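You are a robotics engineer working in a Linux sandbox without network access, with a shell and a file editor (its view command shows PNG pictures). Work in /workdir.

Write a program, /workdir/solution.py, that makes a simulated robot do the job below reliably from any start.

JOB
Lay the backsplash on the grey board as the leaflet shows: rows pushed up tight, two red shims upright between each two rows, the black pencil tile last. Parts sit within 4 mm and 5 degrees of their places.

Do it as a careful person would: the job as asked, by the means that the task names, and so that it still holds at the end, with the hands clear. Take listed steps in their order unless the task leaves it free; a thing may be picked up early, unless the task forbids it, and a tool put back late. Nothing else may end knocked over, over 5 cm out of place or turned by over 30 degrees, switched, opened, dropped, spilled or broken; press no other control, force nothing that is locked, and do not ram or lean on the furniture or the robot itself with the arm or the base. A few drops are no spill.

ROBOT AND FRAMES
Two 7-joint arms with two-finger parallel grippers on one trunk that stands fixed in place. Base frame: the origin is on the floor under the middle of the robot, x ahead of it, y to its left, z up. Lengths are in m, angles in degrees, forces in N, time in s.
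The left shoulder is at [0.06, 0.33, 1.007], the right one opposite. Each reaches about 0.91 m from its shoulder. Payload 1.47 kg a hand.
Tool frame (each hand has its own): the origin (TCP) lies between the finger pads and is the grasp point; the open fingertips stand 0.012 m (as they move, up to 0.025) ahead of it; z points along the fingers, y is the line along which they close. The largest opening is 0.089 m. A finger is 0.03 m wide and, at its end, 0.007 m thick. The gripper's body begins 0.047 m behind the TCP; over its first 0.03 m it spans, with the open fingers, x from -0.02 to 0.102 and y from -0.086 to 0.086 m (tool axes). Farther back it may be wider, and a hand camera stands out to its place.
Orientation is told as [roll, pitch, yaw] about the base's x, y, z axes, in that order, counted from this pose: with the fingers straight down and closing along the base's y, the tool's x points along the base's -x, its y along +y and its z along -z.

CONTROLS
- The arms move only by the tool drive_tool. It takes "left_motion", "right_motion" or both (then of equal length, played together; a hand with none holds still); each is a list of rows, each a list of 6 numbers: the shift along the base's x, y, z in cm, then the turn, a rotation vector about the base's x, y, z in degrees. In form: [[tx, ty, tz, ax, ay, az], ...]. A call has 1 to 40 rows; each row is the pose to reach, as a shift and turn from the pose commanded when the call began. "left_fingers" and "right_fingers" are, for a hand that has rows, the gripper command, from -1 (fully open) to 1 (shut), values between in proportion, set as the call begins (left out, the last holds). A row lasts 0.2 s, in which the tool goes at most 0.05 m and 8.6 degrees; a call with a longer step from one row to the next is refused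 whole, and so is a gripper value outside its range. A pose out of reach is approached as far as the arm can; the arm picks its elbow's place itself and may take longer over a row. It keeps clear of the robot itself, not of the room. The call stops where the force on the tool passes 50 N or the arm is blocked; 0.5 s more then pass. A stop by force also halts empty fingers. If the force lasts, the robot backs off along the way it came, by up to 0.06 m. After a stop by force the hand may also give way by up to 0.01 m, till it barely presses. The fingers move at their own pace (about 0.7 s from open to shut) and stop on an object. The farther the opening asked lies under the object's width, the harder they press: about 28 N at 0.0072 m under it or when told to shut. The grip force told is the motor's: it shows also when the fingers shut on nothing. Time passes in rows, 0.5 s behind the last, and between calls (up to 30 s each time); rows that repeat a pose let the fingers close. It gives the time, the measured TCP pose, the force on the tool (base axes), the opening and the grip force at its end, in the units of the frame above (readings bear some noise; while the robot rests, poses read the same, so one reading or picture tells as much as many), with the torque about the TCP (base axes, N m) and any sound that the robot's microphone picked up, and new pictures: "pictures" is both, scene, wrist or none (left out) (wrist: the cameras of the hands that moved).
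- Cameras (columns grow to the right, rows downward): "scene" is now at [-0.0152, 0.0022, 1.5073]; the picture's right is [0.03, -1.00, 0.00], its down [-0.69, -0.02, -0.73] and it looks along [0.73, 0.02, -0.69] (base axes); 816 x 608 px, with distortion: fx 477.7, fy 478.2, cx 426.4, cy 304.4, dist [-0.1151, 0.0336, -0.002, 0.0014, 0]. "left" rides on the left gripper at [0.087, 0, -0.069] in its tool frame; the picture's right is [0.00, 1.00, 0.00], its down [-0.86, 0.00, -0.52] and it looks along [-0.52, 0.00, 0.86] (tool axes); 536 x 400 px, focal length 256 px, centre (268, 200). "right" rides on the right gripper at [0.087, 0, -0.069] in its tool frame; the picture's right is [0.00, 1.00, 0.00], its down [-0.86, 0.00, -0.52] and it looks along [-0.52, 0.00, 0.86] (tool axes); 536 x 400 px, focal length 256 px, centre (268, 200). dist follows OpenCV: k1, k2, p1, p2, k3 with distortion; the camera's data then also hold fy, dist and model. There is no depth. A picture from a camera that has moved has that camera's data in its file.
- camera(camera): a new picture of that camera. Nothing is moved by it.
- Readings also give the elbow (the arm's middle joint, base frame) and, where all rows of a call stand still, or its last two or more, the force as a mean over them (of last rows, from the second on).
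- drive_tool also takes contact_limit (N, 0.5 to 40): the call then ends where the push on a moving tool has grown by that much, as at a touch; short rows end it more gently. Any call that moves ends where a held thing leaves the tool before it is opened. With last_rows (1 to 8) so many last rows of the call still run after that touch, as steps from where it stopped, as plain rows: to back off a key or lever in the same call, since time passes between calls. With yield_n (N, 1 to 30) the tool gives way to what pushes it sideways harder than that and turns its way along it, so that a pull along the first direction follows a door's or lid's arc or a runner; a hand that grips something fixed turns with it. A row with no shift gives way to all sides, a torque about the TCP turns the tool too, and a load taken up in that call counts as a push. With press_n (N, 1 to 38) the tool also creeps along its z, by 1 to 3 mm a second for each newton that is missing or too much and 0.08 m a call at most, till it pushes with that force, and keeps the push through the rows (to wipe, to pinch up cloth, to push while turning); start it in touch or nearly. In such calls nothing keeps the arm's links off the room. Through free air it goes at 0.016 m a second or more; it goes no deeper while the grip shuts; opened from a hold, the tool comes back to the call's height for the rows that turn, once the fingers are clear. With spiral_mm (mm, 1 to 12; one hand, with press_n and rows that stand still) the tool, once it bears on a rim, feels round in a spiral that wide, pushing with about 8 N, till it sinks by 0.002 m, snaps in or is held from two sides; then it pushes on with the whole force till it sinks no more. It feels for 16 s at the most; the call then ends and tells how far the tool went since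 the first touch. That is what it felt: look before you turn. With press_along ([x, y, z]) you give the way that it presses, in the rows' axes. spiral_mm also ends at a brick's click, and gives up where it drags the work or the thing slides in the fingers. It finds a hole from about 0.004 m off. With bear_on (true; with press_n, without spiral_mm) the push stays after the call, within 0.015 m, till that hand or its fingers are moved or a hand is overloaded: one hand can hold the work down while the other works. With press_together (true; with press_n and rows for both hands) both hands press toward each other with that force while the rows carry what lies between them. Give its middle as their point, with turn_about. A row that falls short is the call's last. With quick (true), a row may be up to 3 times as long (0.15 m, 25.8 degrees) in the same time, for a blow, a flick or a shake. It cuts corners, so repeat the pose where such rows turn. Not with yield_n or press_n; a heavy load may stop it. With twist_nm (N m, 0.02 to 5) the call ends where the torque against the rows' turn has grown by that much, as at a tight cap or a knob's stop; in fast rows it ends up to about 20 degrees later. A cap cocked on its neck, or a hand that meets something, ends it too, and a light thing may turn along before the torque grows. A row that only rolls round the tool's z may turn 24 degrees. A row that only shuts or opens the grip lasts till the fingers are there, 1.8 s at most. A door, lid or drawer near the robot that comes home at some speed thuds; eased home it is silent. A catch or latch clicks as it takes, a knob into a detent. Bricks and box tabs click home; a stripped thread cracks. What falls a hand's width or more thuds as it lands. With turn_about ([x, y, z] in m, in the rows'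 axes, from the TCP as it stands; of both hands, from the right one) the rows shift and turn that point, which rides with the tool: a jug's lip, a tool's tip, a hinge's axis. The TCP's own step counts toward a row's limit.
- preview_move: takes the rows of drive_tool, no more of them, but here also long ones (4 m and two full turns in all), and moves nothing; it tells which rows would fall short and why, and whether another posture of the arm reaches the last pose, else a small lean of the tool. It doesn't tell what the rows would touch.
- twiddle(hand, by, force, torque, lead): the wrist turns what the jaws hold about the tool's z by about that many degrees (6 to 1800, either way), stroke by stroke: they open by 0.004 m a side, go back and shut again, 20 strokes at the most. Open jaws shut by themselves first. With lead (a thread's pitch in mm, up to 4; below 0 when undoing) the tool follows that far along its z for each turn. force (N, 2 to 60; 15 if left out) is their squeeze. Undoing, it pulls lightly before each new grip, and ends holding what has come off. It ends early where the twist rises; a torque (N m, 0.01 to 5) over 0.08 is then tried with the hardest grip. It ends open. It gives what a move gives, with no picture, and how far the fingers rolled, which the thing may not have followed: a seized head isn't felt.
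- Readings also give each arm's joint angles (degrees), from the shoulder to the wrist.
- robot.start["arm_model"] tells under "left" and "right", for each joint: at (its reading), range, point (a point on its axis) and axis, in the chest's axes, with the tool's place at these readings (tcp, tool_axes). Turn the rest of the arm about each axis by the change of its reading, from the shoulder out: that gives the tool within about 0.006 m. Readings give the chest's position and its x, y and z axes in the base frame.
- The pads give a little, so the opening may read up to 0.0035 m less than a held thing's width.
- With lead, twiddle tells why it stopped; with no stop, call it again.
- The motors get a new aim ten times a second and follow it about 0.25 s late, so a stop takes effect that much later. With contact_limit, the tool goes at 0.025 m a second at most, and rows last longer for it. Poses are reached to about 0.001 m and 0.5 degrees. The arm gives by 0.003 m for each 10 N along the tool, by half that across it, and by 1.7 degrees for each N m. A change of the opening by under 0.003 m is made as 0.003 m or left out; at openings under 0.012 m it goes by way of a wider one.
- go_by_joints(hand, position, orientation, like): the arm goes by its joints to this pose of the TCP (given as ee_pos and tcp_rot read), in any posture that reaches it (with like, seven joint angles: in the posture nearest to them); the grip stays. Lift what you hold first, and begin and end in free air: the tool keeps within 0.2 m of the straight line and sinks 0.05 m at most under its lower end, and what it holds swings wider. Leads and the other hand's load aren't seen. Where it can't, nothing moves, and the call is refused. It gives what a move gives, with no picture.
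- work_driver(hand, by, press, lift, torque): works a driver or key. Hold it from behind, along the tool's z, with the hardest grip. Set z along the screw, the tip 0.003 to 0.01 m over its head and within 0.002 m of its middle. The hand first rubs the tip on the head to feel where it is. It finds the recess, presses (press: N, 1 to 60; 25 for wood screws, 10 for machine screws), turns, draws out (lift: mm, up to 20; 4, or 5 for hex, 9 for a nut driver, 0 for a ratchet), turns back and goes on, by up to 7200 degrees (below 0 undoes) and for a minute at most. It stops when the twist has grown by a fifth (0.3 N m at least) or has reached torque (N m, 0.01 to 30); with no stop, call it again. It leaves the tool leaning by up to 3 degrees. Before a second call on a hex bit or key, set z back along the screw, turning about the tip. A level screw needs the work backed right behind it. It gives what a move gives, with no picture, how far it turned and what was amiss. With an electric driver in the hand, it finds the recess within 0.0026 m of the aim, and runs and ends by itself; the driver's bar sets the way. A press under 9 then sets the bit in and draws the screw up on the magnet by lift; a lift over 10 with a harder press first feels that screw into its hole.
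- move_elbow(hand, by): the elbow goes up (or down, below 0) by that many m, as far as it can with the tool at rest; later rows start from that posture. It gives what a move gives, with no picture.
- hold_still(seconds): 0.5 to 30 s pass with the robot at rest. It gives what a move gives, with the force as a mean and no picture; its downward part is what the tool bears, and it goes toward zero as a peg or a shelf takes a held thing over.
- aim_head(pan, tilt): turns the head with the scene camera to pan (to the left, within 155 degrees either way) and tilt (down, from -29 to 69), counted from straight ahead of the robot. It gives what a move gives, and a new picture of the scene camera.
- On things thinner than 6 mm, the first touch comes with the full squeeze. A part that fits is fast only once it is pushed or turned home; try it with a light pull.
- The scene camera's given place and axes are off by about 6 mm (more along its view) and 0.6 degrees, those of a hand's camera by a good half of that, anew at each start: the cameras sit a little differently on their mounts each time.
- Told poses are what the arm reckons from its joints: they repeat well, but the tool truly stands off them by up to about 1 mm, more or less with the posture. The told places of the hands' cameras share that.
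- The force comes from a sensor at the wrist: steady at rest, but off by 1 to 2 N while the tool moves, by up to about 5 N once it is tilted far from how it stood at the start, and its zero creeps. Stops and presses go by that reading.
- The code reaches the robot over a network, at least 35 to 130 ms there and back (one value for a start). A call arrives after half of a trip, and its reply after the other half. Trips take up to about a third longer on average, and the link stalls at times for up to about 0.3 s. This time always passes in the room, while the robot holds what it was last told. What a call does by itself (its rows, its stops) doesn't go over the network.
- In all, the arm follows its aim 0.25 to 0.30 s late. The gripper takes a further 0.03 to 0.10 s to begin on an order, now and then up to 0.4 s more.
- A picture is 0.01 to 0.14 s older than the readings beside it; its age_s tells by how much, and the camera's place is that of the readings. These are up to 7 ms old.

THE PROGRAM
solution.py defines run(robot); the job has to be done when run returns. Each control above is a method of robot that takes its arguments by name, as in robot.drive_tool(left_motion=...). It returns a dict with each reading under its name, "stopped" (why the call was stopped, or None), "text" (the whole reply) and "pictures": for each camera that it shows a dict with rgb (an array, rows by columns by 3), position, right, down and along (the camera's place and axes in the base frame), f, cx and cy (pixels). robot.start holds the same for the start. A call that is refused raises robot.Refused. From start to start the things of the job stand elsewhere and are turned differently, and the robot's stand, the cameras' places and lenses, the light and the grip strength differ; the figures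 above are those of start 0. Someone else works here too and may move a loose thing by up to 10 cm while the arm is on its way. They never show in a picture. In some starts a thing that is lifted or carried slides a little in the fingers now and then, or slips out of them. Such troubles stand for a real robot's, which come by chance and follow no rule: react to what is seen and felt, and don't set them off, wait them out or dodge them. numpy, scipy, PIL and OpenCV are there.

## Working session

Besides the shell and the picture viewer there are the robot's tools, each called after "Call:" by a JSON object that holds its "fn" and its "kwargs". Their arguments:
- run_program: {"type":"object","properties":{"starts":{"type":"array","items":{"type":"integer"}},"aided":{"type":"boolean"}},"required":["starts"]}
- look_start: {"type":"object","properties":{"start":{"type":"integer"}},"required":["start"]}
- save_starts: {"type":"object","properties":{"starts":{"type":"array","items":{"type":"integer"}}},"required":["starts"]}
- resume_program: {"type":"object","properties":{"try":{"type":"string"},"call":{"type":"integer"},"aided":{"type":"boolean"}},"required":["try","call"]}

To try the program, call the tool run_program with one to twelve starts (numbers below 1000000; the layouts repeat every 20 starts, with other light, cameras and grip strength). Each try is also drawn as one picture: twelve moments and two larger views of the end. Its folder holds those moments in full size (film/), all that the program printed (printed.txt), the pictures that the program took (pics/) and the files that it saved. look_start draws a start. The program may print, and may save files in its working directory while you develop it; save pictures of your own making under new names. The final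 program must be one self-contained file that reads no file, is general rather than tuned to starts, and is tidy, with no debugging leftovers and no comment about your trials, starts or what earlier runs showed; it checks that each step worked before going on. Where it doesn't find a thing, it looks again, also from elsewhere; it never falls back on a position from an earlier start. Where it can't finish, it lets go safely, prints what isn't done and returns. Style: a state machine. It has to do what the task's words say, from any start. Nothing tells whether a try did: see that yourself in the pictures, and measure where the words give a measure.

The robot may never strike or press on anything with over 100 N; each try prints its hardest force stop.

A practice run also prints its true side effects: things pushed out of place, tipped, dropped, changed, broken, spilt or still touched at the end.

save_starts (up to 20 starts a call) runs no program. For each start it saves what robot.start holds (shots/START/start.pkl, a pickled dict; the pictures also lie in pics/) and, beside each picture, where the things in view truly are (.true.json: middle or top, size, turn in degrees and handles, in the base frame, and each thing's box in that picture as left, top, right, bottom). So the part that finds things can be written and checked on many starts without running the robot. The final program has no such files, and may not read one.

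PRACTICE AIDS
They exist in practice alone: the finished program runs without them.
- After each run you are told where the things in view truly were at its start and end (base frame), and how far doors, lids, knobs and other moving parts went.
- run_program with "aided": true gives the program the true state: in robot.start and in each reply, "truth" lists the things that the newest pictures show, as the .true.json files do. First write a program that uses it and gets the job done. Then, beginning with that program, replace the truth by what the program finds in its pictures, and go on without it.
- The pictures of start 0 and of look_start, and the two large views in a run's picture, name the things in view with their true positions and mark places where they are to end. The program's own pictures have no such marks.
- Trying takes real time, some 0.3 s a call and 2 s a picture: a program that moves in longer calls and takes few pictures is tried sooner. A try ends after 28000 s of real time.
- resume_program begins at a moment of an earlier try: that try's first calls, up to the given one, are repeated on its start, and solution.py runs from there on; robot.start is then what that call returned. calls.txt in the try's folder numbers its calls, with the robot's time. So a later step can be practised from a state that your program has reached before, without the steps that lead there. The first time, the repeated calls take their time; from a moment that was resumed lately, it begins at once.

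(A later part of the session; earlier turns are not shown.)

```bash
cd /workdir && cat build.sh && wc -l src/*.py && cat src/a_model.py
```

```text
#!/bin/bash
# build.sh final | build.sh [drop rates, e.g. "tile=0.4,red=0.5,black=1"]
cd /workdir
if [ "$1" = final ]; then cat src/[a-y]_*.py > solution.py; else cat src/[a-z]_*.py | sed "s/dict(DROPS)/dict($1)/" > solution.py; fi
python3 -m py_compile solution.py && wc -l solution.py
  147 src/a_model.py
  290 src/b_vision.py
  216 src/c_arm.py
  235 src/d_bench.py
  803 src/e_job.py
  131 src/z_dev.py
 1822 total
"""Lay the backsplash sample on the grey board with two arms.

The head camera finds the board and the parts.  Each hand camera is calibrated on the board's screws and then
measures every part before the grip and after the release.  A row is laid a finger's width from the one before it,
two shims go into that gap, and the row is pushed up tight and measured.  The pencil tile comes last.

A part that was moved or has slipped from the fingers is searched for and looked at from three sides.  If it lies
askew or in the way, it is first put down on a free spot of the table.  From there a fallen shim goes back into a
rack, and an upturned tile is turned over.

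Lengths are in metres, angles in degrees.  Board coordinates: u runs away from the inner face of the near batten,
v to the left of the board's middle, h upward from the grey face.
"""
from collections import Counter, namedtuple
from dataclasses import dataclass, replace
from enum import Enum, auto
from functools import partial
from itertools import cycle, product

import cv2
import numpy as np
from scipy.optimize import least_squares
from scipy.spatial.transform import Rotation

# ---------------------------------------------------------------------------------------------------- the kit

# How a part's colour shows: the height down to which the sides have it, the doubt in that height, the radius of the
# upper edges, and the width of the bare rim around it.
Glaze = namedtuple("Glaze", "foot doubt radius rim")
# size: length, width, height.  turn: the angle after which the outline is the same again.
# depth: how far below the upper face the fingertips go.
Kind = namedtuple("Kind", "name colour size glaze turn depth", defaults=(180, 0.0075))

FULL, HALF = (0.105, 0.050, 0.010), (0.050, 0.050, 0.010)
GLAZES = {"white": Glaze(0.008, 0.003, 0.0025, 0.0),
          "green": Glaze(0.0055, 0.003, 0.0025, 0.0),
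          "blue": Glaze(0.0055, 0.003, 0.0025, 0.0)}
WHITE, GREEN, BLUE = (Kind(f"{c} tile", c, FULL, glaze) for c, glaze in GLAZES.items())
WHITE_HALF, GREEN_HALF, BLUE_HALF = (Kind(f"{c} half tile", c, HALF, glaze, 90) for c, glaze in GLAZES.items())
PENCIL = Kind("pencil tile", "black", (0.269, 0.016, 0.016), Glaze(0.004, 0.004, 0.006, 0.001), depth=0.0125)
TILES = (WHITE, GREEN, BLUE, WHITE_HALF, GREEN_HALF, BLUE_HALF, PENCIL)
UPTURNED = tuple(kind._replace(name="upturned tile", colour="bare", glaze=Glaze(0.008, 0.003, 0.0, 0.0))
                 for kind in (WHITE, WHITE_HALF))
BOARD = Kind("board", "grey", (0.275, 0.271, 0.011), Glaze(0.011, 0.0, 0.0, 0.0))

# A shim is shaped like a U and stands on its legs.  When it lies flat, its first axis points to the legs' ends.
SHIM = Kind("shim", "red", (0.026, 0.0044, 0.040), Glaze(0.0, 0.0, 0.0, 0.0), depth=0.018)
FLAT_SHIM = SHIM._replace(size=(0.040, 0.026, 0.0044), depth=0.0037)
EDGEWISE_SHIM = SHIM._replace(size=(0.0044, 0.040, 0.026), depth=0.0075)
TO_UPEND = (FLAT_SHIM, *UPTURNED)
CORNERS = np.array(list(product((-1, 1), repeat=3)))
SHIM_BLOCKS = np.array([CORNERS * (0.004, 0.0022, 0.020) + (-0.009, 0, 0),
                        CORNERS * (0.004, 0.0022, 0.020) + (0.009, 0, 0),
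                        CORNERS * (0.013, 0.0022, 0.007) + (0, 0, 0.013)])

# The leaflet's rows, from the near batten on: each tile with the v of its middle.
ROWS = (((WHITE, 0.0825), (GREEN, -0.0275), (BLUE_HALF, -0.110)),
        ((GREEN_HALF, 0.110), (WHITE, 0.0275), (WHITE, -0.0825)),
        ((BLUE, 0.0825), (WHITE, -0.0275), (GREEN_HALF, -0.110)),
        ((WHITE_HALF, 0.110), (BLUE, 0.0275), (WHITE, -0.0825)))
SHIM_V = 0.110
JOINT = SHIM.size[1]
PITCH = FULL[1] + JOINT

BOARD_HEIGHT = 0.751          # nominal; each hand feels for the true height
BATTEN_WIDTH, BATTEN_HEIGHT = 0.018, 0.008
SCREWS = np.array([(u, v, 0.0085) for u in (-0.009, 0.130, 0.2605) for v in (-0.1445, 0.1445)])
RACK, RACK_FLOOR, GROOVE = (0.030, 0.164, 0.014), 0.004, 0.005

UP = np.array([0.0, 0.0, 1.0])


def spin(angle, axis="z"):
    return Rotation.from_euler(axis, angle, degrees=True).as_matrix()


def wrap(angle, period):
    return (angle + period / 2) % period - period / 2


def lattice(first, second, third=0.0):
    """Points (first[i], second[j], third) as an array of rows and columns."""
    return np.stack(np.broadcast_arrays(np.asarray(first)[:, None], np.asarray(second)[None, :], third), -1)


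@dataclass(eq=False)
class Frame:
    """A place and three axes (the columns of a matrix)."""
    origin: np.ndarray
    axes: np.ndarray

    def outward(self, local):
        return np.asarray(local) @ self.axes.T + self.origin

    def inward(self, points):
        return (np.asarray(points) - self.origin) @ self.axes

    @property
    def yaw(self):
        return np.degrees(np.arctan2(self.axes[1, 0], self.axes[0, 0]))


@dataclass(eq=False)
class Part(Frame):
    """A part of the kit, with the origin in its middle; match tells how well the pictures bore it out."""
    kind: Kind
    match: float = 0.9

    @property
    def half(self):
        return np.array(self.kind.size) / 2

    @property
    def top(self):
        """The height of the highest corner."""
        return self.origin[2] + abs(self.axes[2]) @ self.half

    @property
    def footprint(self):
        """Points all over the part, a little above its underside."""
        along, across = np.linspace(-1, 1, 21) * self.half[0], np.linspace(-1, 1, 7) * self.half[1]
        return self.outward(lattice(along, across, 0.004 - self.half[2]))

    def distance(self, points):
        """Distance of points from the part's outline seen from above; negative inside."""
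        flat = np.array(points, float)
        flat[..., 2] = self.origin[2]
        beyond = np.abs(self.inward(flat)[..., :2]) - self.half[:2]
        return np.linalg.norm(np.maximum(beyond, 0), axis=-1) + np.minimum(beyond.max(-1), 0)

    def resting_on(self, floor):
        """The same part, level on a floor."""
        return replace(self, origin=np.append(self.origin[:2], floor + self.half[2]), axes=spin(self.yaw))


def as_it_lies(shim):
    """A shim in any attitude, described such that the fingers can take it from above by two edges that are level."""
    slopes = abs(shim.axes[2])
    if shim.axes[2, 2] > 0.9:
        return shim
    closing = 0 if slopes[0] < max(slopes[2], 0.2) else 2
    along, upward = sorted({0, 1, 2} - {closing}, key=lambda axis: slopes[axis])
    first, third = -shim.axes[:, along], shim.axes[:, upward] * np.sign(shim.axes[2, upward])
    size = tuple(SHIM.size[axis] for axis in (along, closing, upward))
    kind = FLAT_SHIM if size == FLAT_SHIM.size else SHIM._replace(size=size, depth=min(0.84 * size[2], 0.0075))
    return replace(shim, axes=np.column_stack([first, np.cross(third, first), third]), kind=kind)
```

```bash
cd /workdir && cat src/c_arm.py && cat src/z_dev.py
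```

```text
# ------------------------------------------------------------------------------------------------------- arms
# A pose is (x, y, z, heading, tilt, roll).  The heading points from the fingers to the hand camera.  The tilt leans
# the hand away from that side, about the line along which the fingers close, and the roll leans it along that line.

WIDEST = 0.0889
FINGER_WIDTH, FINGER_THICKNESS = 0.031, 0.007
EASY_STRETCH, LONGEST_STRETCH = 0.615, 0.651          # from the shoulder to the wrist
ELBOW_UP, WRIST_BACK = [-20, -45, 0, 145, 0, 80, -20], [0, 45, 0, 135, 0, -70, 0]          # joint angles


class Setback(Exception):
    """A step went otherwise than planned; the job looks at the bench anew."""


def pose_at(point, heading, tilt=0.0, roll=0.0):
    return np.append(point, (heading, tilt, roll))


def shifted(pose, by):
    return pose + pose_at(by, 0)


def raised(pose, by):
    return shifted(pose, by * UP)


def at_height(pose, z):
    return raised(pose, z - pose[2])


def tool_frame(position, orientation):
    return Frame(np.array(position, float),
                 Rotation.from_euler("xyz", orientation, degrees=True).as_matrix() * (-1, 1, -1))


def frame_of(pose):
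    return tool_frame(pose[:3], (pose[5], pose[4], pose[3] + 180))


def pose_of(tool):
    roll, tilt, yaw = Rotation.from_matrix(tool.axes * (-1, 1, -1)).as_euler("xyz", degrees=True)
    return pose_at(tool.origin, wrap(yaw - 180, 360), tilt, roll)


def fingertip(opening):
    """How far the fingertips stand ahead of the grasp point."""
    return np.interp(opening, (0, 0.004, 0.018, 0.031, 0.05, 0.067, 0.089),
                     (0.0245, 0.0251, 0.0257, 0.0251, 0.0231, 0.0198, 0.0127))


def hang(opening, tilt):
    """How far the lowest corner of the fingers lies under the grasp point."""
    return fingertip(opening) * np.cos(np.radians(tilt)) + FINGER_WIDTH / 2 * abs(np.sin(np.radians(tilt)))


def pose_on(tips, opening, tilt):
    """The pose that has the lowest corner of the fingers in the plane of a frame, heading along its first axis."""
    return pose_of(Frame(tips.outward(hang(opening, tilt) * UP), tips.axes @ frame_of(pose_at(UP, 0, tilt)).axes))


class Arm:
    """One arm with its gripper and camera.  It keeps track of the pose that the motors were last told."""

    def __init__(self, robot, side):
        self.robot, self.side = robot, side
        self.sign = 1 if side == "left" else -1
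        self.shoulder = np.array([0.06, 0.33 * self.sign, 1.007])
        self.rest_pose = pose_at((0.30, 0.42 * self.sign, 1.02), 0)
        self.reply = robot.start
        self.pose = self.told = self.grey = None
        self.mount = np.zeros(6)

    def reading(self, name):
        return np.array(self.reply[f"{self.side}_{name}"], float)

    @property
    def tool(self):
        return tool_frame(self.reading("ee_pos"), self.reading("tcp_rot"))

    @property
    def opening(self):
        return float(self.reading("grip_width"))

    @property
    def drift(self):
        """How far the shoulder's joints are off their middles; they drift as the arm picks its elbow's place."""
        return abs(self.reading("joint angles")[[0, 2]]).max()

    @property
    def bent_back(self):
        """Whether the wrist has passed through the straight, from where only a move by the joints brings it back."""
        return self.reading("joint angles")[5] < 0

    def holds(self, width):
        """Whether the shut fingers have stopped on a thing of this width."""
        return abs(self.opening - width + 0.0005) < 0.0025

    def handy(self, heading):
        """Of a heading and its opposite, the one that suits the wrist."""
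        return wrap(heading + 20 * self.sign, 180) - 20 * self.sign

    def stretch(self, pose):
        """The distance from the shoulder to the wrist joint when the tool is a little above a pose."""
        axis = frame_of(pose).axes[:, 2]
        flange = pose[:3] + 0.04 * UP - 0.247 * axis - self.shoulder
        across = flange - (flange @ axis) * axis
        return np.linalg.norm(flange - 0.076 * across / np.linalg.norm(across))

    def reaches(self, pose):
        """Whether a pose is in reach; a hand that leans far back needs more distance from the shoulder."""
        return np.interp(pose[4], (28, 65), (0.15, 0.235)) < self.stretch(pose) < LONGEST_STRETCH

    def go(self, pose, posture):
        """Go by the joints to a pose, in the posture nearest to the given one."""
        self.reply = self.robot.go_by_joints(hand=self.side, position=pose[:3].tolist(), like=posture,
                                             orientation=[pose[5], pose[4], wrap(pose[3] + 180, 360)])
        self.pose, self.told = pose, frame_of(pose)
        self.arrived()

    def home(self):
        self.go(self.rest_pose, ELBOW_UP)

    def arrived(self):
        """Whether the tool is at the pose that it was told; if not, the record goes on from where it is."""
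        aim, tool = frame_of(self.pose), self.tool
        if np.linalg.norm(tool.origin - aim.origin) < 0.008 and abs(tool.axes - aim.axes).max() < 0.07:
            return True
        self.pose, self.told = pose_of(tool), tool
        return False

    def rest(self):
        """Leave the bench free for the other arm and for the head camera, and undo an awkward posture."""
        if not np.allclose(self.pose, self.rest_pose):
            clear = at_height(self.pose, max(self.pose[2], 0.89 if self.bent_back else 0.85))
            self.glide(*([clear] if self.bent_back else [clear, self.rest_pose]))
            if self.bent_back or self.drift > 40:
                self.home()

    def drive(self, poses, opening=None, look=False, **options):
        """Play one row for each pose; tells why the arm was stopped, if it was."""
        if opening is not None:
            options[f"{self.side}_fingers"] = float(np.clip(1 - 2 * opening / WIDEST, -1, 1))
        while poses:
            count = 1
            while count < min(len(poses), 40) and abs(poses[count][3] - self.pose[3]) < 150:
                count += 1
            batch, poses = poses[:count], poses[count:]
            options[f"{self.side}_motion"] = [
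                np.append((tool.origin - self.told.origin) * 100,
                          Rotation.from_matrix(tool.axes @ self.told.axes.T).as_rotvec(degrees=True)).tolist()
                for tool in map(frame_of, batch)]
            self.reply = self.robot.drive_tool(pictures="wrist" if look and not poses else "none", **options)
            self.follow(batch, bearing="press_n" in options)
            stopped, arrived = self.reply["stopped"], self.arrived()
            if "left the tool" in (stopped or ""):
                raise Setback(f"a part slipped from the {self.side} hand")
            if stopped:
                return stopped
            if not arrived:
                raise Setback(f"the {self.side} arm fell short of its aim")
        return None

    def follow(self, batch, bearing):
        """Bring the record of the told pose up to date after a call."""
        tool, self.pose, path = self.tool, batch[-1], np.array([self.pose] + batch)
        if self.reply["stopped"]:
            path = np.concatenate([np.linspace(a, b, 20) for a, b in zip(path, path[1:])])
            misses = wrap(path - pose_of(tool), 360) * np.repeat((1, 0.002), 3)
            self.pose = path[np.linalg.norm(misses, axis=1).argmin()]
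        self.told = frame_of(self.pose)
        if not bearing and np.linalg.norm(self.reading("ft_force")) < 3.5:
            error = tool.origin - self.told.origin
            self.told = Frame(self.told.origin + error * np.where(abs(error) > 0.0015, 1, 0.2), self.told.axes)
            if Rotation.from_matrix(tool.axes @ self.told.axes.T).magnitude() > np.radians(0.9):
                self.told.axes = tool.axes

    def glide(self, *waypoints, opening=None, look=False):
        """Move through free air, easing in and out of each waypoint."""
        poses, start = [], self.pose
        for goal in waypoints:
            change = goal - start
            count = int(np.ceil(max(np.linalg.norm(change[:3]) / 0.028, np.linalg.norm(change[3:]) / 5.2)))
            shares = np.linspace(0, 1, count + (count == 1) + 1)[1:]
            poses += [start + change * s * s * (3 - 2 * s) for s in shares]
            start = goal
        stopped = self.drive(poses + [start], opening, look)
        if stopped:
            raise Setback(f"the {self.side} arm was stopped: {stopped}")
        return self.view() if look else None

    def creep(self, *waypoints, step=0.001, **options):
        """Move slowly along straight lines; tells why the arm was stopped, if it was."""
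        poses, start = [], self.pose
        for goal in waypoints:
            change = goal - start
            count = int(np.ceil(max(np.linalg.norm(change[:3]) / step, np.linalg.norm(change[3:]) / 0.7, 1)))
            poses += list(np.linspace(start, goal, count + 1)[1:])
            start = goal
        return self.drive(poses, **options)

    def feel(self, *waypoints, step=0.001, limit=3.0):
        """Creep until something is touched; tells whether it was."""
        return bool(self.creep(*waypoints, step=step, contact_limit=limit))

    def set_fingers(self, opening):
        self.drive([self.pose] * 4, opening)

    def view(self):
        """The hand camera's picture in the last reply, with the fingers masked."""
        gap, tip = self.opening / 2 - 0.001, fingertip(self.opening)
        blocks = ((0.0165, 0.0135, -0.03, tip + 0.001), (0.020, 0.024, -0.04, -0.008), (0.020, 0.035, -0.05, -0.028))
        hidden = [self.tool.outward([(x, sign * y, z) for x in (-half, half) for y in (gap, gap + thick) for z in zs])
                  for sign in (-1, 1) for half, thick, *zs in blocks]
        return View(self.reply["pictures"][self.side], self.mount, self.grey, hidden)



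# ================================================================================== development logging only
import time as _time, traceback as _tb
np.set_printoptions(precision=4, suppress=True, linewidth=200)
_LOG = open("log.txt", "w")
def _p(*a):
    _LOG.write(" ".join(map(str, a)) + "\n"); _LOG.flush()
_J = []
def _pp(part):
    b = _J[0].bench.board
    e = Rotation.from_matrix(b.axes.T @ part.axes).as_euler("xyz", degrees=True)
    return "%s uvh %s rpy %s m%.2f" % (part.kind.name, (b.inward(part.origin) * 1000).round(1), e.round(1), part.match)
class _Robot:
    def __init__(s, r):
        s._r = r; s.start = r.start; s.Refused = r.Refused; s.n = 0; s.t = 0; s.truth = []
    def __getattr__(s, name):
        f = getattr(s._r, name)
        def g(**k):
            s.n += 1
            r = f(**k); s.t = r.get("t", s.t)
            side = k.get("hand") or ("left" if "left_motion" in k else "right" if "right_motion" in k else None)
            if side:
                b = _J[0].bench.board if _J[0].bench else Frame(np.zeros(3), np.eye(3))
                _p("   #%d t%.1f %s %s n%d uvh%s rot%s F%s w%.4f j%s %s %s" % (
                    s.n, s.t, name[:5], side[0], len(k.get(side + "_motion", [])), (b.inward(r[side + "_ee_pos"]) * 1000).round(1),
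                    np.array(r[side + "_tcp_rot"]).round(1), np.array(r[side + "_ft_force"]).round(1), r[side + "_grip_width"],
                    np.array(r[side + "_joint angles"]).round().astype(int),
                    " ".join("%s=%s" % (a, k[a]) for a in ("contact_limit", "press_n") if a in k) + (" PIC" if r.get("pictures") else ""), (r["stopped"] or "").replace("the force on the tool changed by as much as was asked","TOUCH").split("; the commanded")[0][:150]))
            else:
                _p("   #%d %s" % (s.n, name))
            if r.get("pictures") and r.get("truth"):
                s.truth = r["truth"]["things"] if isinstance(r["truth"], dict) else r["truth"]
                if side and _J[0].bench:
                    for t in s.truth:
                        if np.linalg.norm(np.array(t["centre"][:2]) - r[side + "_ee_pos"][:2]) < 0.035:
                            _p("        TRUE", t["name"], (b.inward(t["centre"]) * 1000).round(1), t["yaw"], "tilt", t["tilt"])
            return r
        return g
import pickle as _pk
_REC = {"views": {}, "fits": []}
_vinit, _refine = View.__init__, refine
def _vi(self, picture, mount=np.zeros(6), grey=None, hidden=()):
    _vinit(self, picture, mount, grey, hidden)
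    self.n = _J[0].robot.n
    _REC["views"][self.n] = dict(pos=np.array(picture["position"]), mount=mount, grey=grey, hidden=hidden, truth=_J[0].robot.truth)
View.__init__ = _vi
def refine(views, part, freedom=FLAT, reach=0.008, above=-np.inf, start=(0,) * 6):
    r = _refine(views, part, freedom, reach, above, start)
    _REC["fits"].append(dict(views=[v.n for v in views], origin=part.origin, axes=part.axes, kind=part.kind.name, freedom=freedom, reach=reach, above=above, out=(r.origin, r.axes, r.match), state=_J[0].now))
    return r
def _truth():
    b = _J[0].bench.board
    return "; ".join("%s %s y%.0f t%.1f" % (t["name"], (b.inward(t["centre"]) * 1000).round(1), t["yaw"], t["tilt"]) for t in _J[0].robot.truth
                     if _J[0]._near is not None and np.linalg.norm(np.array(t["centre"][:2]) - _J[0]._near[:2]) < 0.045)
def _wrap_state(name):
    f = getattr(Job, name)
    def g(self):
        t0 = _time.process_time(); self.now = name
        _p("%s [%s]" % (name.upper(), self.slot))
        try:
            r = f(self)
        except (Setback, self.robot.Refused) as e:
            _p("  SETBACK", e); _EV.append("%d:%s:%s" % (self.robot.n, name, str(e)[:60])); raise
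        if name == "calibrate":
            _p("  board", self.bench.board.origin, self.bench.board.yaw, [a.mount * 1000 for a in self.arms], self.head_mount * 1000)
        if name == "survey":
            for p in self.bench.loose: _p("  loose", _pp(p))
        if name == "approach": _p("  seen", _pp(self.part), self.plan and (self.plan.arm.side, self.plan.pose[3:].round(1), self.plan.room))
        if name in ("inspect", "push") and self.slot.part: _p("  laid", _pp(self.slot.part), "err", (np.array(self.bench.error(self.slot)) * (1000, 1000, 1)).round(1))
        if name == "check":
            for s in self.bench.slots:
                if s.part: _p("  check", _pp(s.part), "err", (np.array(self.bench.error(s)) * (1000, 1000, 1)).round(1))
        if name in ("free", "shift", "centre", "park", "stand_up", "turn_over") or name == "seek" and r is State.SURVEY: _EV.append("%d:%s" % (self.robot.n, name.upper()))
        dt = _time.process_time() - t0
        if dt > 1.5: _p("  cpu %.1f" % dt)
        return r
    setattr(Job, name, g)
_EV = []
for _s in State:
    if _s is not State.DONE: _wrap_state(_s.name.lower())
_examine = Job.examine
def _ex(self, point, kinds):
    n0 = self.robot.n; known = [(p.origin, p.axes, p.kind.name, p.kind.size) for p in self.bench.parts]
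    r = _examine(self, point, kinds); self._near = r.origin if r else point
    _REC.setdefault("examined", []).append(dict(views=[n for n in _REC["views"] if n > n0], point=point, kinds=[k.name for k in kinds], known=known,
        racks={k: (p.origin, p.axes) for k, p in self.bench.racks.items()}, out=r and (r.origin, r.axes, r.kind.name, r.kind.size, r.match)))
    _p("  examined", (self.bench.board.inward(point) * 1000).round(), "->", r and (_pp(r), r.kind.size), "| TRUE", _truth())
    return r
Job.examine = _ex
# test of the recoveries: open the fingers at a random point of some carries
_DROP = dict(DROPS)
_bring = Job.bring
def _br(self, *waypoints):
    arm, kind = self.arm, self.held.kind
    if self.now == "carry" and self._dropped.get(self.slot, 0) < _DROP.get("times", 1) and self._rng.random() < _DROP.get(kind.colour, _DROP.get("tile", 0)):
        self._dropped[self.slot] = self._dropped.get(self.slot, 0) + 1
        z = max(waypoints[-1][2], arm.pose[2] + 0.04); path = [at_height(p, z) for p in (arm.pose, *waypoints)]
        s = np.cumsum([0] + [np.linalg.norm((b - a)[:3]) + 1e-6 for a, b in zip(path, path[1:])])
        at = lambda d: np.array([np.interp(d, s, c) for c in np.array(path).T])
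        d = s[-1] * self._rng.uniform(-0.1, 1.05); d = min(max(d, 0), s[-1])
        arm.glide(*[p for p, k in zip(path, s) if k < d], at(d))
        step = min(0.02, 6 / (1e-6 + max(np.linalg.norm((at(d + 0.001 * k + 0.001) - at(d + 0.001 * k))[3:]) for k in range(60)) / 0.001))
        arm.drive([at(d + step * k) for k in (1, 2, 3)], opening=arm.opening + 0.02)
        raise Setback("TEST drop of " + kind.name)
    return _bring(self, *waypoints)
Job.bring = _br
_survey = Job.survey
def _sv(self):
    global TO_UPEND
    r = _survey(self)
    if not hasattr(self, "_flipped"):
        self._flipped = True
        for p in self.bench.loose:
            if p.kind in TILES[3 * ("halves" in _DROP):6] and self._rng.random() < _DROP.get("flip", 0):
                p.kind = p.kind._replace(name="flip me"); TO_UPEND += (p.kind,)
    return r
Job.survey = _sv
def run(robot):
    r = _Robot(robot); j = Job(r); _J.append(j)
    j._dropped = {}; j._rng = np.random.default_rng(int(np.sum(robot.start["pictures"]["scene"]["rgb"], dtype=np.int64)))
    import builtins
    globals()["print"] = lambda *a: None if str(a[0]).startswith("Setback") else builtins.print(*a)
    try:
        j.run()
    except Exception:
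        _p(_tb.format_exc()); print(_tb.format_exc())
    if j.bench: _REC["board"] = (j.bench.board.origin, j.bench.board.axes)
    _pk.dump(_REC, open("rec.pkl", "wb"))
    _p("EVENTS", " | ".join(_EV))
    print("calls", r.n, "t", r.t, "setbacks", j.setbacks)
```

```bash
cd /workdir && sed -n 1,420p src/e_job.py
```

```text
# -------------------------------------------------------------------------------------------------------- job

CARRY_HEIGHT = 0.052          # of a carried part's underside above the board, which clears the standing shims
TILTS = (0, 10, 20, 28)
HEAD_POSES = ((0, 55), (15, 48), (-15, 48), (0, 64))
GRIP_OFFSETS = (0, -0.01, 0.01, -0.02, 0.02, -0.028, 0.028)
SHIM_NUDGES = ((0, 0), (0.0015, 0), (-0.0015, 0), (0.003, 0), (-0.003, 0))
GROOVE_NUDGES = sorted(np.arange(-0.003, 0.0031, 0.0004), key=abs)
TILE_NUDGES = ((0, 0), (0.003, 0), (0, 0.003), (0, -0.003), (0.003, 0.005), (0.003, -0.005))
CORRECT_FROM = (0.0028, 0.002, 3.0)          # errors along u, along v and in yaw
TOLERANCE = (0.004, 0.004, 5.0)
CORRECTIONS_ALLOWED, SEARCHES_ALLOWED, SETBACKS_ALLOWED, STEPS_ALLOWED = 3, 3, 30, 900

Grip = namedtuple("Grip", "cost arm tips pose room")


class State(Enum):
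    FIND_BOARD = auto()
    CALIBRATE = auto()
    SURVEY = auto()
    SEEK = auto()
    CHOOSE = auto()
    APPROACH = auto()
    FREE = auto()
    GRIP = auto()
    CARRY = auto()
    SET_DOWN = auto()
    INSPECT = auto()
    SHIFT = auto()
    CENTRE = auto()
    PUSH = auto()
    CHECK = auto()
    PARK = auto()
    STAND_UP = auto()
    TURN_OVER = auto()
    RECOVER = auto()
    FINISH = auto()
    DONE = auto()


class Job:
    """The state machine: each state has a method of its name, which returns the next state."""

    def __init__(self, robot):
        self.robot = robot
        self.arms = [Arm(robot, "left"), Arm(robot, "right")]
        self.head_poses = cycle(HEAD_POSES)
        self.head_mount = self.head_grey = self.head_view = None
        self.bench = None
        self.arm = self.part = self.plan = self.held = None
        self.slot = None                      # where the part in work is to go; None if it is to be parked
        self.disturbed = False                # whether something may have struck the laid parts
        self.searches = self.setbacks = self.steps = 0

    def run(self):
        state = State.FIND_BOARD
        while state is not State.DONE:
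            self.steps += 1
            try:
                state = getattr(self, state.name.lower())()
            except (Setback, self.robot.Refused) as setback:
                print(f"Setback in {state.name}: {setback}")
                self.setbacks += 1
                if state is State.FINISH:
                    return
                state = State.RECOVER if self.setbacks < SETBACKS_ALLOWED + 4 else State.FINISH

    # -- getting to know the bench

    def turn_head(self):
        pan, tilt = next(self.head_poses)
        return self.robot.aim_head(pan=pan, tilt=tilt)["pictures"]["scene"]

    def head_look(self):
        for arm in self.arms:
            arm.rest()
        return View(self.robot.camera(camera="scene")["pictures"]["scene"], self.head_mount, self.head_grey)

    def find_board(self):
        for arm in self.arms:
            arm.home()
        base = Frame(np.zeros(3), np.eye(3))
        for _ in HEAD_POSES:
            view = View(self.turn_head())
            view.grey = view.mean_logs(lattice(np.arange(0.35, 0.75, 0.01), np.arange(-0.45, 0.45, 0.01), BOARD_HEIGHT))
            for found in search(view, BOARD, base, (0.3, 0.8), (-0.35, 0.35), BOARD_HEIGHT - BOARD.size[2], cell=0.004):
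                board = Frame(found.origin, spin(wrap(found.yaw, 90)))
                board.origin = board.outward((-BOARD.size[0] / 2, 0, BOARD.size[2] / 2))
                if len(self.screws_in(view, board, 0.012)) >= 4:
                    self.bench, self.head_view = Bench(board), view
                    self.head_grey = self.grey_card(view)
                    return State.CALIBRATE
        print("The board was not found.")
        return State.FINISH

    @staticmethod
    def screws_in(view, board, radius):
        found = [(screw, find_screw(view, board.outward(screw), radius)) for screw in SCREWS]
        return [(screw, pixel) for screw, pixel in found if pixel is not None]

    def grey_card(self, view):
        face = lattice(np.linspace(0.03, 0.25, 12), np.linspace(-0.11, 0.11, 12))
        return view.mean_logs(self.bench.board.outward(face))

    def calibrate(self):
        """Feel the board's height, then fit its place and the three cameras' mounts to the screws seen."""
        board, heights = self.bench.board, []
        sightings = [(2, self.head_view, self.screws_in(self.head_view, board, 0.012))]
        for index, arm in enumerate(self.arms):
            self.take(arm)
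            for u, v, h, heading, tilt in ((0.11, 0.0, 0.19, 0, 20), (0.13, 0.0, 0.18, -90, 15),
                                           (0.13, 0.06, 0.09, -90, 0), (0.07, 0.09, 0.08, 0, 0)):
                pose = pose_at(board.outward((u, v * arm.sign, h)), board.yaw + heading * arm.sign, tilt)
                view = arm.glide(pose, opening=0.0, look=True)
                sightings.append((index, view, self.screws_in(view, board, 0.028)))
                if arm.grey is None:
                    arm.grey = self.grey_card(view)
            arm.glide(at_height(arm.pose, board.origin[2] + hang(0, 0) + 0.012))
            if not arm.feel(raised(arm.pose, -0.03), limit=3.5):
                raise Setback("the board was not felt")
            heights.append(arm.tool.origin[2] - hang(0, 0))

        def board_of(values):
            origin = np.append(board.origin[:2] + values[:2], np.mean(heights))
            return Frame(origin, spin(board.yaw + np.degrees(values[2])))

        def misses(values):
            mounts, placed, result = values[3:].reshape(3, 6), board_of(values), []
            for index, view, screws in sightings:
                view.remount(mounts[index])
                result += [view.project(placed.outward(screw)) - pixel for screw, pixel in screws]
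            return np.concatenate(result)

        doubt = np.concatenate([[1, 1, 1], np.tile([0.004] * 3 + [0.007] * 3, 2), [0.007] * 3 + [0.011] * 3])
        values = np.zeros(len(doubt))
        for softness in (5.0, 0.4):
            values = least_squares(lambda x: np.append(misses(x), 0.3 * x / doubt), values,
                                   loss="soft_l1", f_scale=softness, x_scale=0.001).x
        if len(misses(values)) < 40 or np.median(abs(misses(values))) > 0.7:
            raise Setback("the cameras do not agree on the board")
        self.bench.board = board_of(values)
        self.arms[0].mount, self.arms[1].mount, self.head_mount = values[3:].reshape(3, 6)
        return State.SURVEY

    def survey(self):
        """Find the tiles on the table and the shims in their racks with the head camera."""
        view, bench = self.head_look(), self.bench
        bench.loose = []
        guesses = [part for kind in TILES
                   for part in search(view, kind, bench.board, SPAN_U, SPAN_V, bench.table, bench.parts)]
        for guess in sorted(guesses, key=lambda part: -part.match):
            taken = any(other.distance(guess.origin) < 0 or guess.distance(other.origin) < 0 for other in bench.parts)
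            if guess.kind in bench.missing() and guess.match > 0.45 and not taken:
                part = refine([view], guess, reach=0.005)
                if part.match > 0.7 and not bench.over_board(part.origin):
                    bench.loose.append(part)
        for sign in (-1, 1):
            shims = []
            for point in red_patches(view, bench.board, (0.26, 0.34), sorted((sign * 0.2, sign * 0.45)),
                                     bench.table + 0.033):
                shim = Part(point, spin(bench.board.yaw + 90), SHIM).resting_on(bench.table + RACK_FLOOR)
                shims.append(refine([view], shim, UNTURNED, 0.005, above=shim.top - 0.017))
            shims = [shim for shim in shims if shim.match > 0.6]
            if len(shims) == 3:
                u, v, _ = bench.board.inward(np.mean([shim.origin for shim in shims], 0))
                bench.racks.setdefault(sign, bench.block(u, v, *RACK))
            bench.loose += shims
        return State.CHOOSE

    # -- searching for a lost part

    def seek(self):
        """Search for a part that is unaccounted for: follow up each sign of its colour with a close look."""
        bench, sought = self.bench, self.bench.missing()
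        sought += [kind for kind in UPTURNED if any(other.size == kind.size for other in sought)]
        for view in self.overviews():
            for colour in dict.fromkeys(kind.colour for kind in sought):
                kinds = [kind for kind in sought if kind.colour == colour]
                for point in self.signs(view, kinds)[:2]:
                    part = self.examine(point, kinds)
                    if part:
                        bench.admit(part)
                        return State.CHOOSE
        self.searches += 1
        self.turn_head()
        return State.SURVEY

    def overviews(self):
        """The head camera's picture, then those of the hands from above either side and above the board."""
        yield self.head_look()
        board = self.bench.board
        for arm, v in zip(self.arms * 2, (0.38, -0.38, 0.05)):
            self.take(arm)
            yield arm.glide(pose_at(board.outward((0.18, v, 0.18)), board.yaw, 28), opening=WIDEST, look=True)

    def signs(self, view, kinds):
        """Points where a view shows something like one of some kinds, the likeliest first."""
        bench = self.bench
        if SHIM in kinds:
            return red_patches(view, bench.board, (SPAN_U[0], 0.44), SPAN_V, bench.board.origin[2], bench.parts)
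        guesses = [part for kind in kinds
                   for part in search(view, kind, bench.board, SPAN_U, SPAN_V, bench.table + 0.008, bench.parts)]
        return [guess.origin for guess in sorted(guesses, key=lambda part: -part.match)]

    def examine(self, point, kinds):
        """Look at a point from three sides; gives the new part of one of some kinds that lies there, or None."""
        bench, board, options = self.bench, self.bench.board, []
        (u, v, _), h = board.inward(point), 0.16 if PENCIL in kinds else 0.10
        for arm, tilt in product(sorted(self.arms, key=lambda arm: np.linalg.norm(arm.shoulder - point)), (28, 0)):
            poses = [pose_at(board.outward((u + du - 0.0015 * tilt, v + dv, h)), board.yaw, tilt)
                     for du, dv in ((0.027, 0), (-0.053, 0.085), (-0.053, -0.085))]
            options.append((arm, [pose for pose in poses if self.strain(arm, pose) < np.inf]))
        arm, poses = max(options, key=lambda option: len(option[1]))
        if len(poses) < 2:
            return None
        self.take(arm)
        views = [arm.glide(pose, opening=WIDEST, look=True) for pose in poses]
        part = self.shim_in(views, point) if SHIM in kinds else self.tile_in(views, point, kinds)
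        if not part or any(other.kind.colour == part.kind.colour and other.distance(part.origin) < 0.003
                           and abs(other.origin[2] - part.origin[2]) < 0.004 for other in bench.parts):
            return None
        if part.kind is not SHIM:
            level = refine(views, part.resting_on(bench.floor(part.origin)), reach=0.004)
            return level if level.match > part.match - 0.1 else part
        return part

    def tile_in(self, views, point, kinds):
        """The tile near a point, which may lie tilted or on top of others."""
        bench = self.bench
        spans = [(middle - 0.04, middle + 0.04) for middle in bench.board.inward(point)[:2]]
        guesses = [guess for kind, lift in product(kinds, (0.0, 0.011, 0.022))
                   for guess in search(views[0], kind, bench.board, *spans, bench.table + lift, bench.parts)[:2]]
        part = best_match(refine(views, refine(views, guess, ANY_WAY, 0.01), ANY_WAY, 0.004) for guess in guesses)
        return part if part and part.match > 0.5 else None

    def shim_in(self, views, point):
        """The shim near a point, on its legs, on its head or fallen."""
        bench, masks = self.bench, red_masks(views, point, self.bench.parts)
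        if min(map(cv2.countNonZero, masks)) < 30:
            return None
        middle, agreement = triangulate(views, masks, point), partial(overlap, views, masks)
        guess = bench.standing_shim(middle)
        shim = fit_standing(views, guess, guess.top - 0.017)
        if shim.match < 0.85 and bench.over_rack(middle):
            guess = Part(middle, bench.board.axes, EDGEWISE_SHIM).resting_on(bench.table + RACK_FLOOR)
            edgewise = refine(views, guess, UNTURNED, above=bench.table + RACK[2] + 0.003)
            if edgewise.match > 0.85:
                return edgewise
        if shim.match < 0.85:
            shim = fit_fallen(views, masks, middle)
        shim = max((shim, replace(shim, axes=shim.axes * (-1, 1, -1))), key=agreement)
        return as_it_lies(shim) if agreement(shim) > 0.45 else None

    # -- deciding what comes next

    def choose(self):
        """Clear away what has strayed and find what is missing; otherwise go on with the first unfinished row."""
        bench = self.bench
        if self.setbacks > SETBACKS_ALLOWED or self.steps > STEPS_ALLOWED:
            return State.FINISH
        strays = [part for part in bench.loose if bench.strayed(part)]
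        if strays:
            self.slot, self.part = None, max(strays, key=lambda part: part.top)
            self.plan = self.best_grip(self.part, None)
            if not self.plan:
                raise Setback(f"the {self.part.kind.name} is out of reach")
            return State.APPROACH
        if bench.missing() and self.searches < SEARCHES_ALLOWED:
            return State.SEEK
        if self.disturbed:
            return State.CHECK
        for row in bench.rows:
            state = self.correction_in(row) or self.step_in(row)
            if state:
                return state
        return State.FINISH

    def correction_in(self, row):
        """The state that corrects a part that was measured to be off its place, if there is one."""
        for slot in row:
            if slot.part and slot.corrections < CORRECTIONS_ALLOWED:
                residue = self.bench.residue(slot)
                off_u, off_v, turned = abs(residue) > CORRECT_FROM
                if (turned or off_u and residue[0] > 0) and self.bench.open_behind(slot):
                    state = State.PUSH
                elif off_u or off_v:
                    state = State.CENTRE if slot.kind is SHIM else State.SHIFT
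                else:
                    continue
                self.slot, slot.corrections = slot, slot.corrections + 1
                return state
        return None

    def step_in(self, row):
        """Within a row: lay the tiles, narrow the gap, set the shims, push the tiles up tight, and check it all."""
        tiles = [slot for slot in row if slot.kind is not SHIM]
        if not all(slot.part for slot in tiles):
            return self.choose_part([slot for slot in tiles if not slot.part])
        due = [slot for slot in tiles if slot.pushed_to != self.bench.aim(slot) and self.bench.open_behind(slot)]
        ends = [slot for slot in due if slot.backed]
        shims = [slot for slot in row if not slot.part]
        if shims and not ends:
            return self.choose_part(shims)
        if due:
            self.slot = min(ends or due, key=lambda slot: self.pusher(slot)[0] is not self.arm)
            return State.PUSH
        return None if all(slot.checked for slot in row) else State.CHECK

    def choose_part(self, empty):
        """Take the easiest part for one of some empty slots, those at the ends of the row first."""
        options = []
        for slot in empty:
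            grips = [(self.best_grip(part, slot), part) for part in self.bench.loose if part.kind is slot.kind]
            grip, part = min((pair for pair in grips if pair[0]), key=lambda pair: pair[0].cost, default=(None, None))
            if grip:
                options.append(((not slot.at_end, grip.room < LEAST_ROOM, grip.arm is not self.arm), slot, part, grip))
        if not options:
            print(f"No {empty[0].kind.name} is in sight and in reach.")
            return State.FINISH
        _, self.slot, self.part, self.plan = min(options, key=lambda option: option[0])
        return State.APPROACH

    def strain(self, arm, *poses):
        """How awkward some poses are for an arm; infinite if one is out of reach or the hand has no room there."""
        if not all(arm.reaches(pose) and self.bench.hand_is_clear(pose) for pose in poses):
            return np.inf
        return 0.1 * (poses[0][4] + abs(poses[0][5])) + 100 * max(0.0, max(map(arm.stretch, poses)) - EASY_STRETCH)

    def easiest(self, poses, arms):
        """The arm and the pose that go together with the least strain."""
        arm, pose = min(product(arms, poses), key=lambda option: self.strain(*option) + option[0].stretch(option[1]))
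        if self.strain(arm, pose) == np.inf:
            raise Setback("a place is out of reach")
        return arm, pose

    def grips(self, part, slot):
        """Ways to take a part across its width: the frames of the fingertips, each with the room that they have."""
        farthest = max(part.half[0] - (0.02 if slot else 0.0), 0.0)
        for way, offset in product(np.arange(0, 180, part.kind.turn), GRIP_OFFSETS):
            if abs(offset) <= farthest:
                axes = part.axes @ spin(way)
                tips = Frame(part.origin + axes @ (offset, 0, part.half[2] - part.kind.depth), axes)
                yield tips, self.bench.room(part, tips)

    def best_grip(self, part, slot):
        """The best way for either arm to take a part such that it also reaches the slot, if any, or None."""
        board, options = self.bench.board, []
        goal = self.bench.target(slot, slot.slack).origin if slot else part.origin
        for (tips, room), arm, tilt in product(self.grips(part, slot), self.arms, TILTS):
            tips = Frame(tips.origin, tips.axes @ spin(arm.handy(tips.yaw) - tips.yaw))
            poses, turned = [pose_on(tips, part.kind.size[1], tilt)], board.yaw - 90 * arm.sign
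            if slot:
                poses.append(pose_at(goal + spin(turned - tips.yaw) @ (poses[0][:3] - part.origin), turned, tilt))
            cost = (self.strain(arm, *poses) + 100 * (room < LEAST_ROOM) + 500 * (AMPLE_ROOM - room)
                    + 100 * abs(tips.inward(part.origin)[0]) + 0.02 * abs(tips.yaw)
                    + 10 * np.linalg.norm(part.origin - goal) + 20 * max(0.0, -arm.sign * board.inward(part.origin)[1]))
            if cost < np.inf:
                options.append(Grip(cost, arm, tips, poses[0], room))
        return min(options, key=lambda grip: grip.cost, default=None)

    # -- fetching a part

    def take(self, arm):
        """Give the bench to one arm."""
        for other in self.arms:
            if other is not arm or other.drift > 100:
                other.rest()
        self.arm = arm

    def hover(self, pose, opening, look=False):
        """Bring the empty hand above a pose, passing over all that stands on the bench."""
        arm, clear = self.arm, self.bench.board.origin[2] + CARRY_HEIGHT
        above = at_height(pose, max(clear + hang(0.018, pose[4]), pose[2] + 0.05))
        if arm.pose[2] < clear + hang(0.018, arm.pose[4]) - 0.004:
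            arm.glide(at_height(arm.pose, clear + hang(0.018, arm.pose[4])))
        return arm.glide(above, opening=opening, look=look)

    def facing(self, shim):
        """The pose in which the fingers stand at a shim's two edges and the camera sees its face."""
        heading = self.arm.handy(shim.yaw + 90)
        poses = [at_height(pose_at(shim.origin, heading, tilt), shim.top - SHIM.depth + hang(0.04, tilt))
                 for tilt in TILTS]
        return self.easiest(poses, [self.arm])[1]

    def approach(self):
        """Look at the chosen part from close by, for it may have been moved since it was last seen."""
        bench, arm, part = self.bench, self.plan.arm, self.part
        self.take(arm)
        if part.kind is SHIM:
            view = self.hover(self.facing(part), 0.056, look=True)
            seen = refine([view], part, UNTURNED, above=part.top - SHIM.depth)
        else:
            view = self.hover(self.plan.pose, min(part.kind.size[1] + 0.03, WIDEST), look=True)
            seen = refine([view], part)
        if seen.match < min(0.75 * part.match, 0.7) or not seen.match:
            seen = part
            if not bench.confirmed(part):
                raise Setback(f"the {part.kind.name} is not where it was")
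        bench.loose.remove(part)
        for index, other in enumerate(bench.loose):
            if other.kind in TILES and other.distance(seen.origin) < 0.1:
                near = refine([view], other, (0.003, 0.003, 0, 0, 0, 2), 0.004)
                bench.loose[index] = near if near.match > 0.85 else other
        bench.loose.append(seen)
        self.part, self.plan = seen, self.best_grip(seen, self.slot)
        if not self.plan or self.plan.arm is not arm:
            return State.CHOOSE
        return State.GRIP if self.plan.room >= LEAST_ROOM or part.kind is SHIM else State.FREE

    def free(self):
        """Draw a part that lies too close to its neighbours to where the fingers fit beside it."""
        bench, part, options = self.bench, self.part, []
        least = min(bench.clearance(part.footprint, part).min() - 0.001, 0.003)
        nearest = min(bench.board.inward(part.origin)[0], 0.0)
        bench.loose.remove(part)
        for angle in np.arange(0, 360, 15):
            for length in np.arange(0.008, 0.065, 0.007):
                moved = replace(part, origin=part.origin + spin(part.yaw + angle)[:, 0] * length)
                if bench.clearance(moved.footprint).min() < least or bench.board.inward(moved.origin)[0] < nearest:
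```

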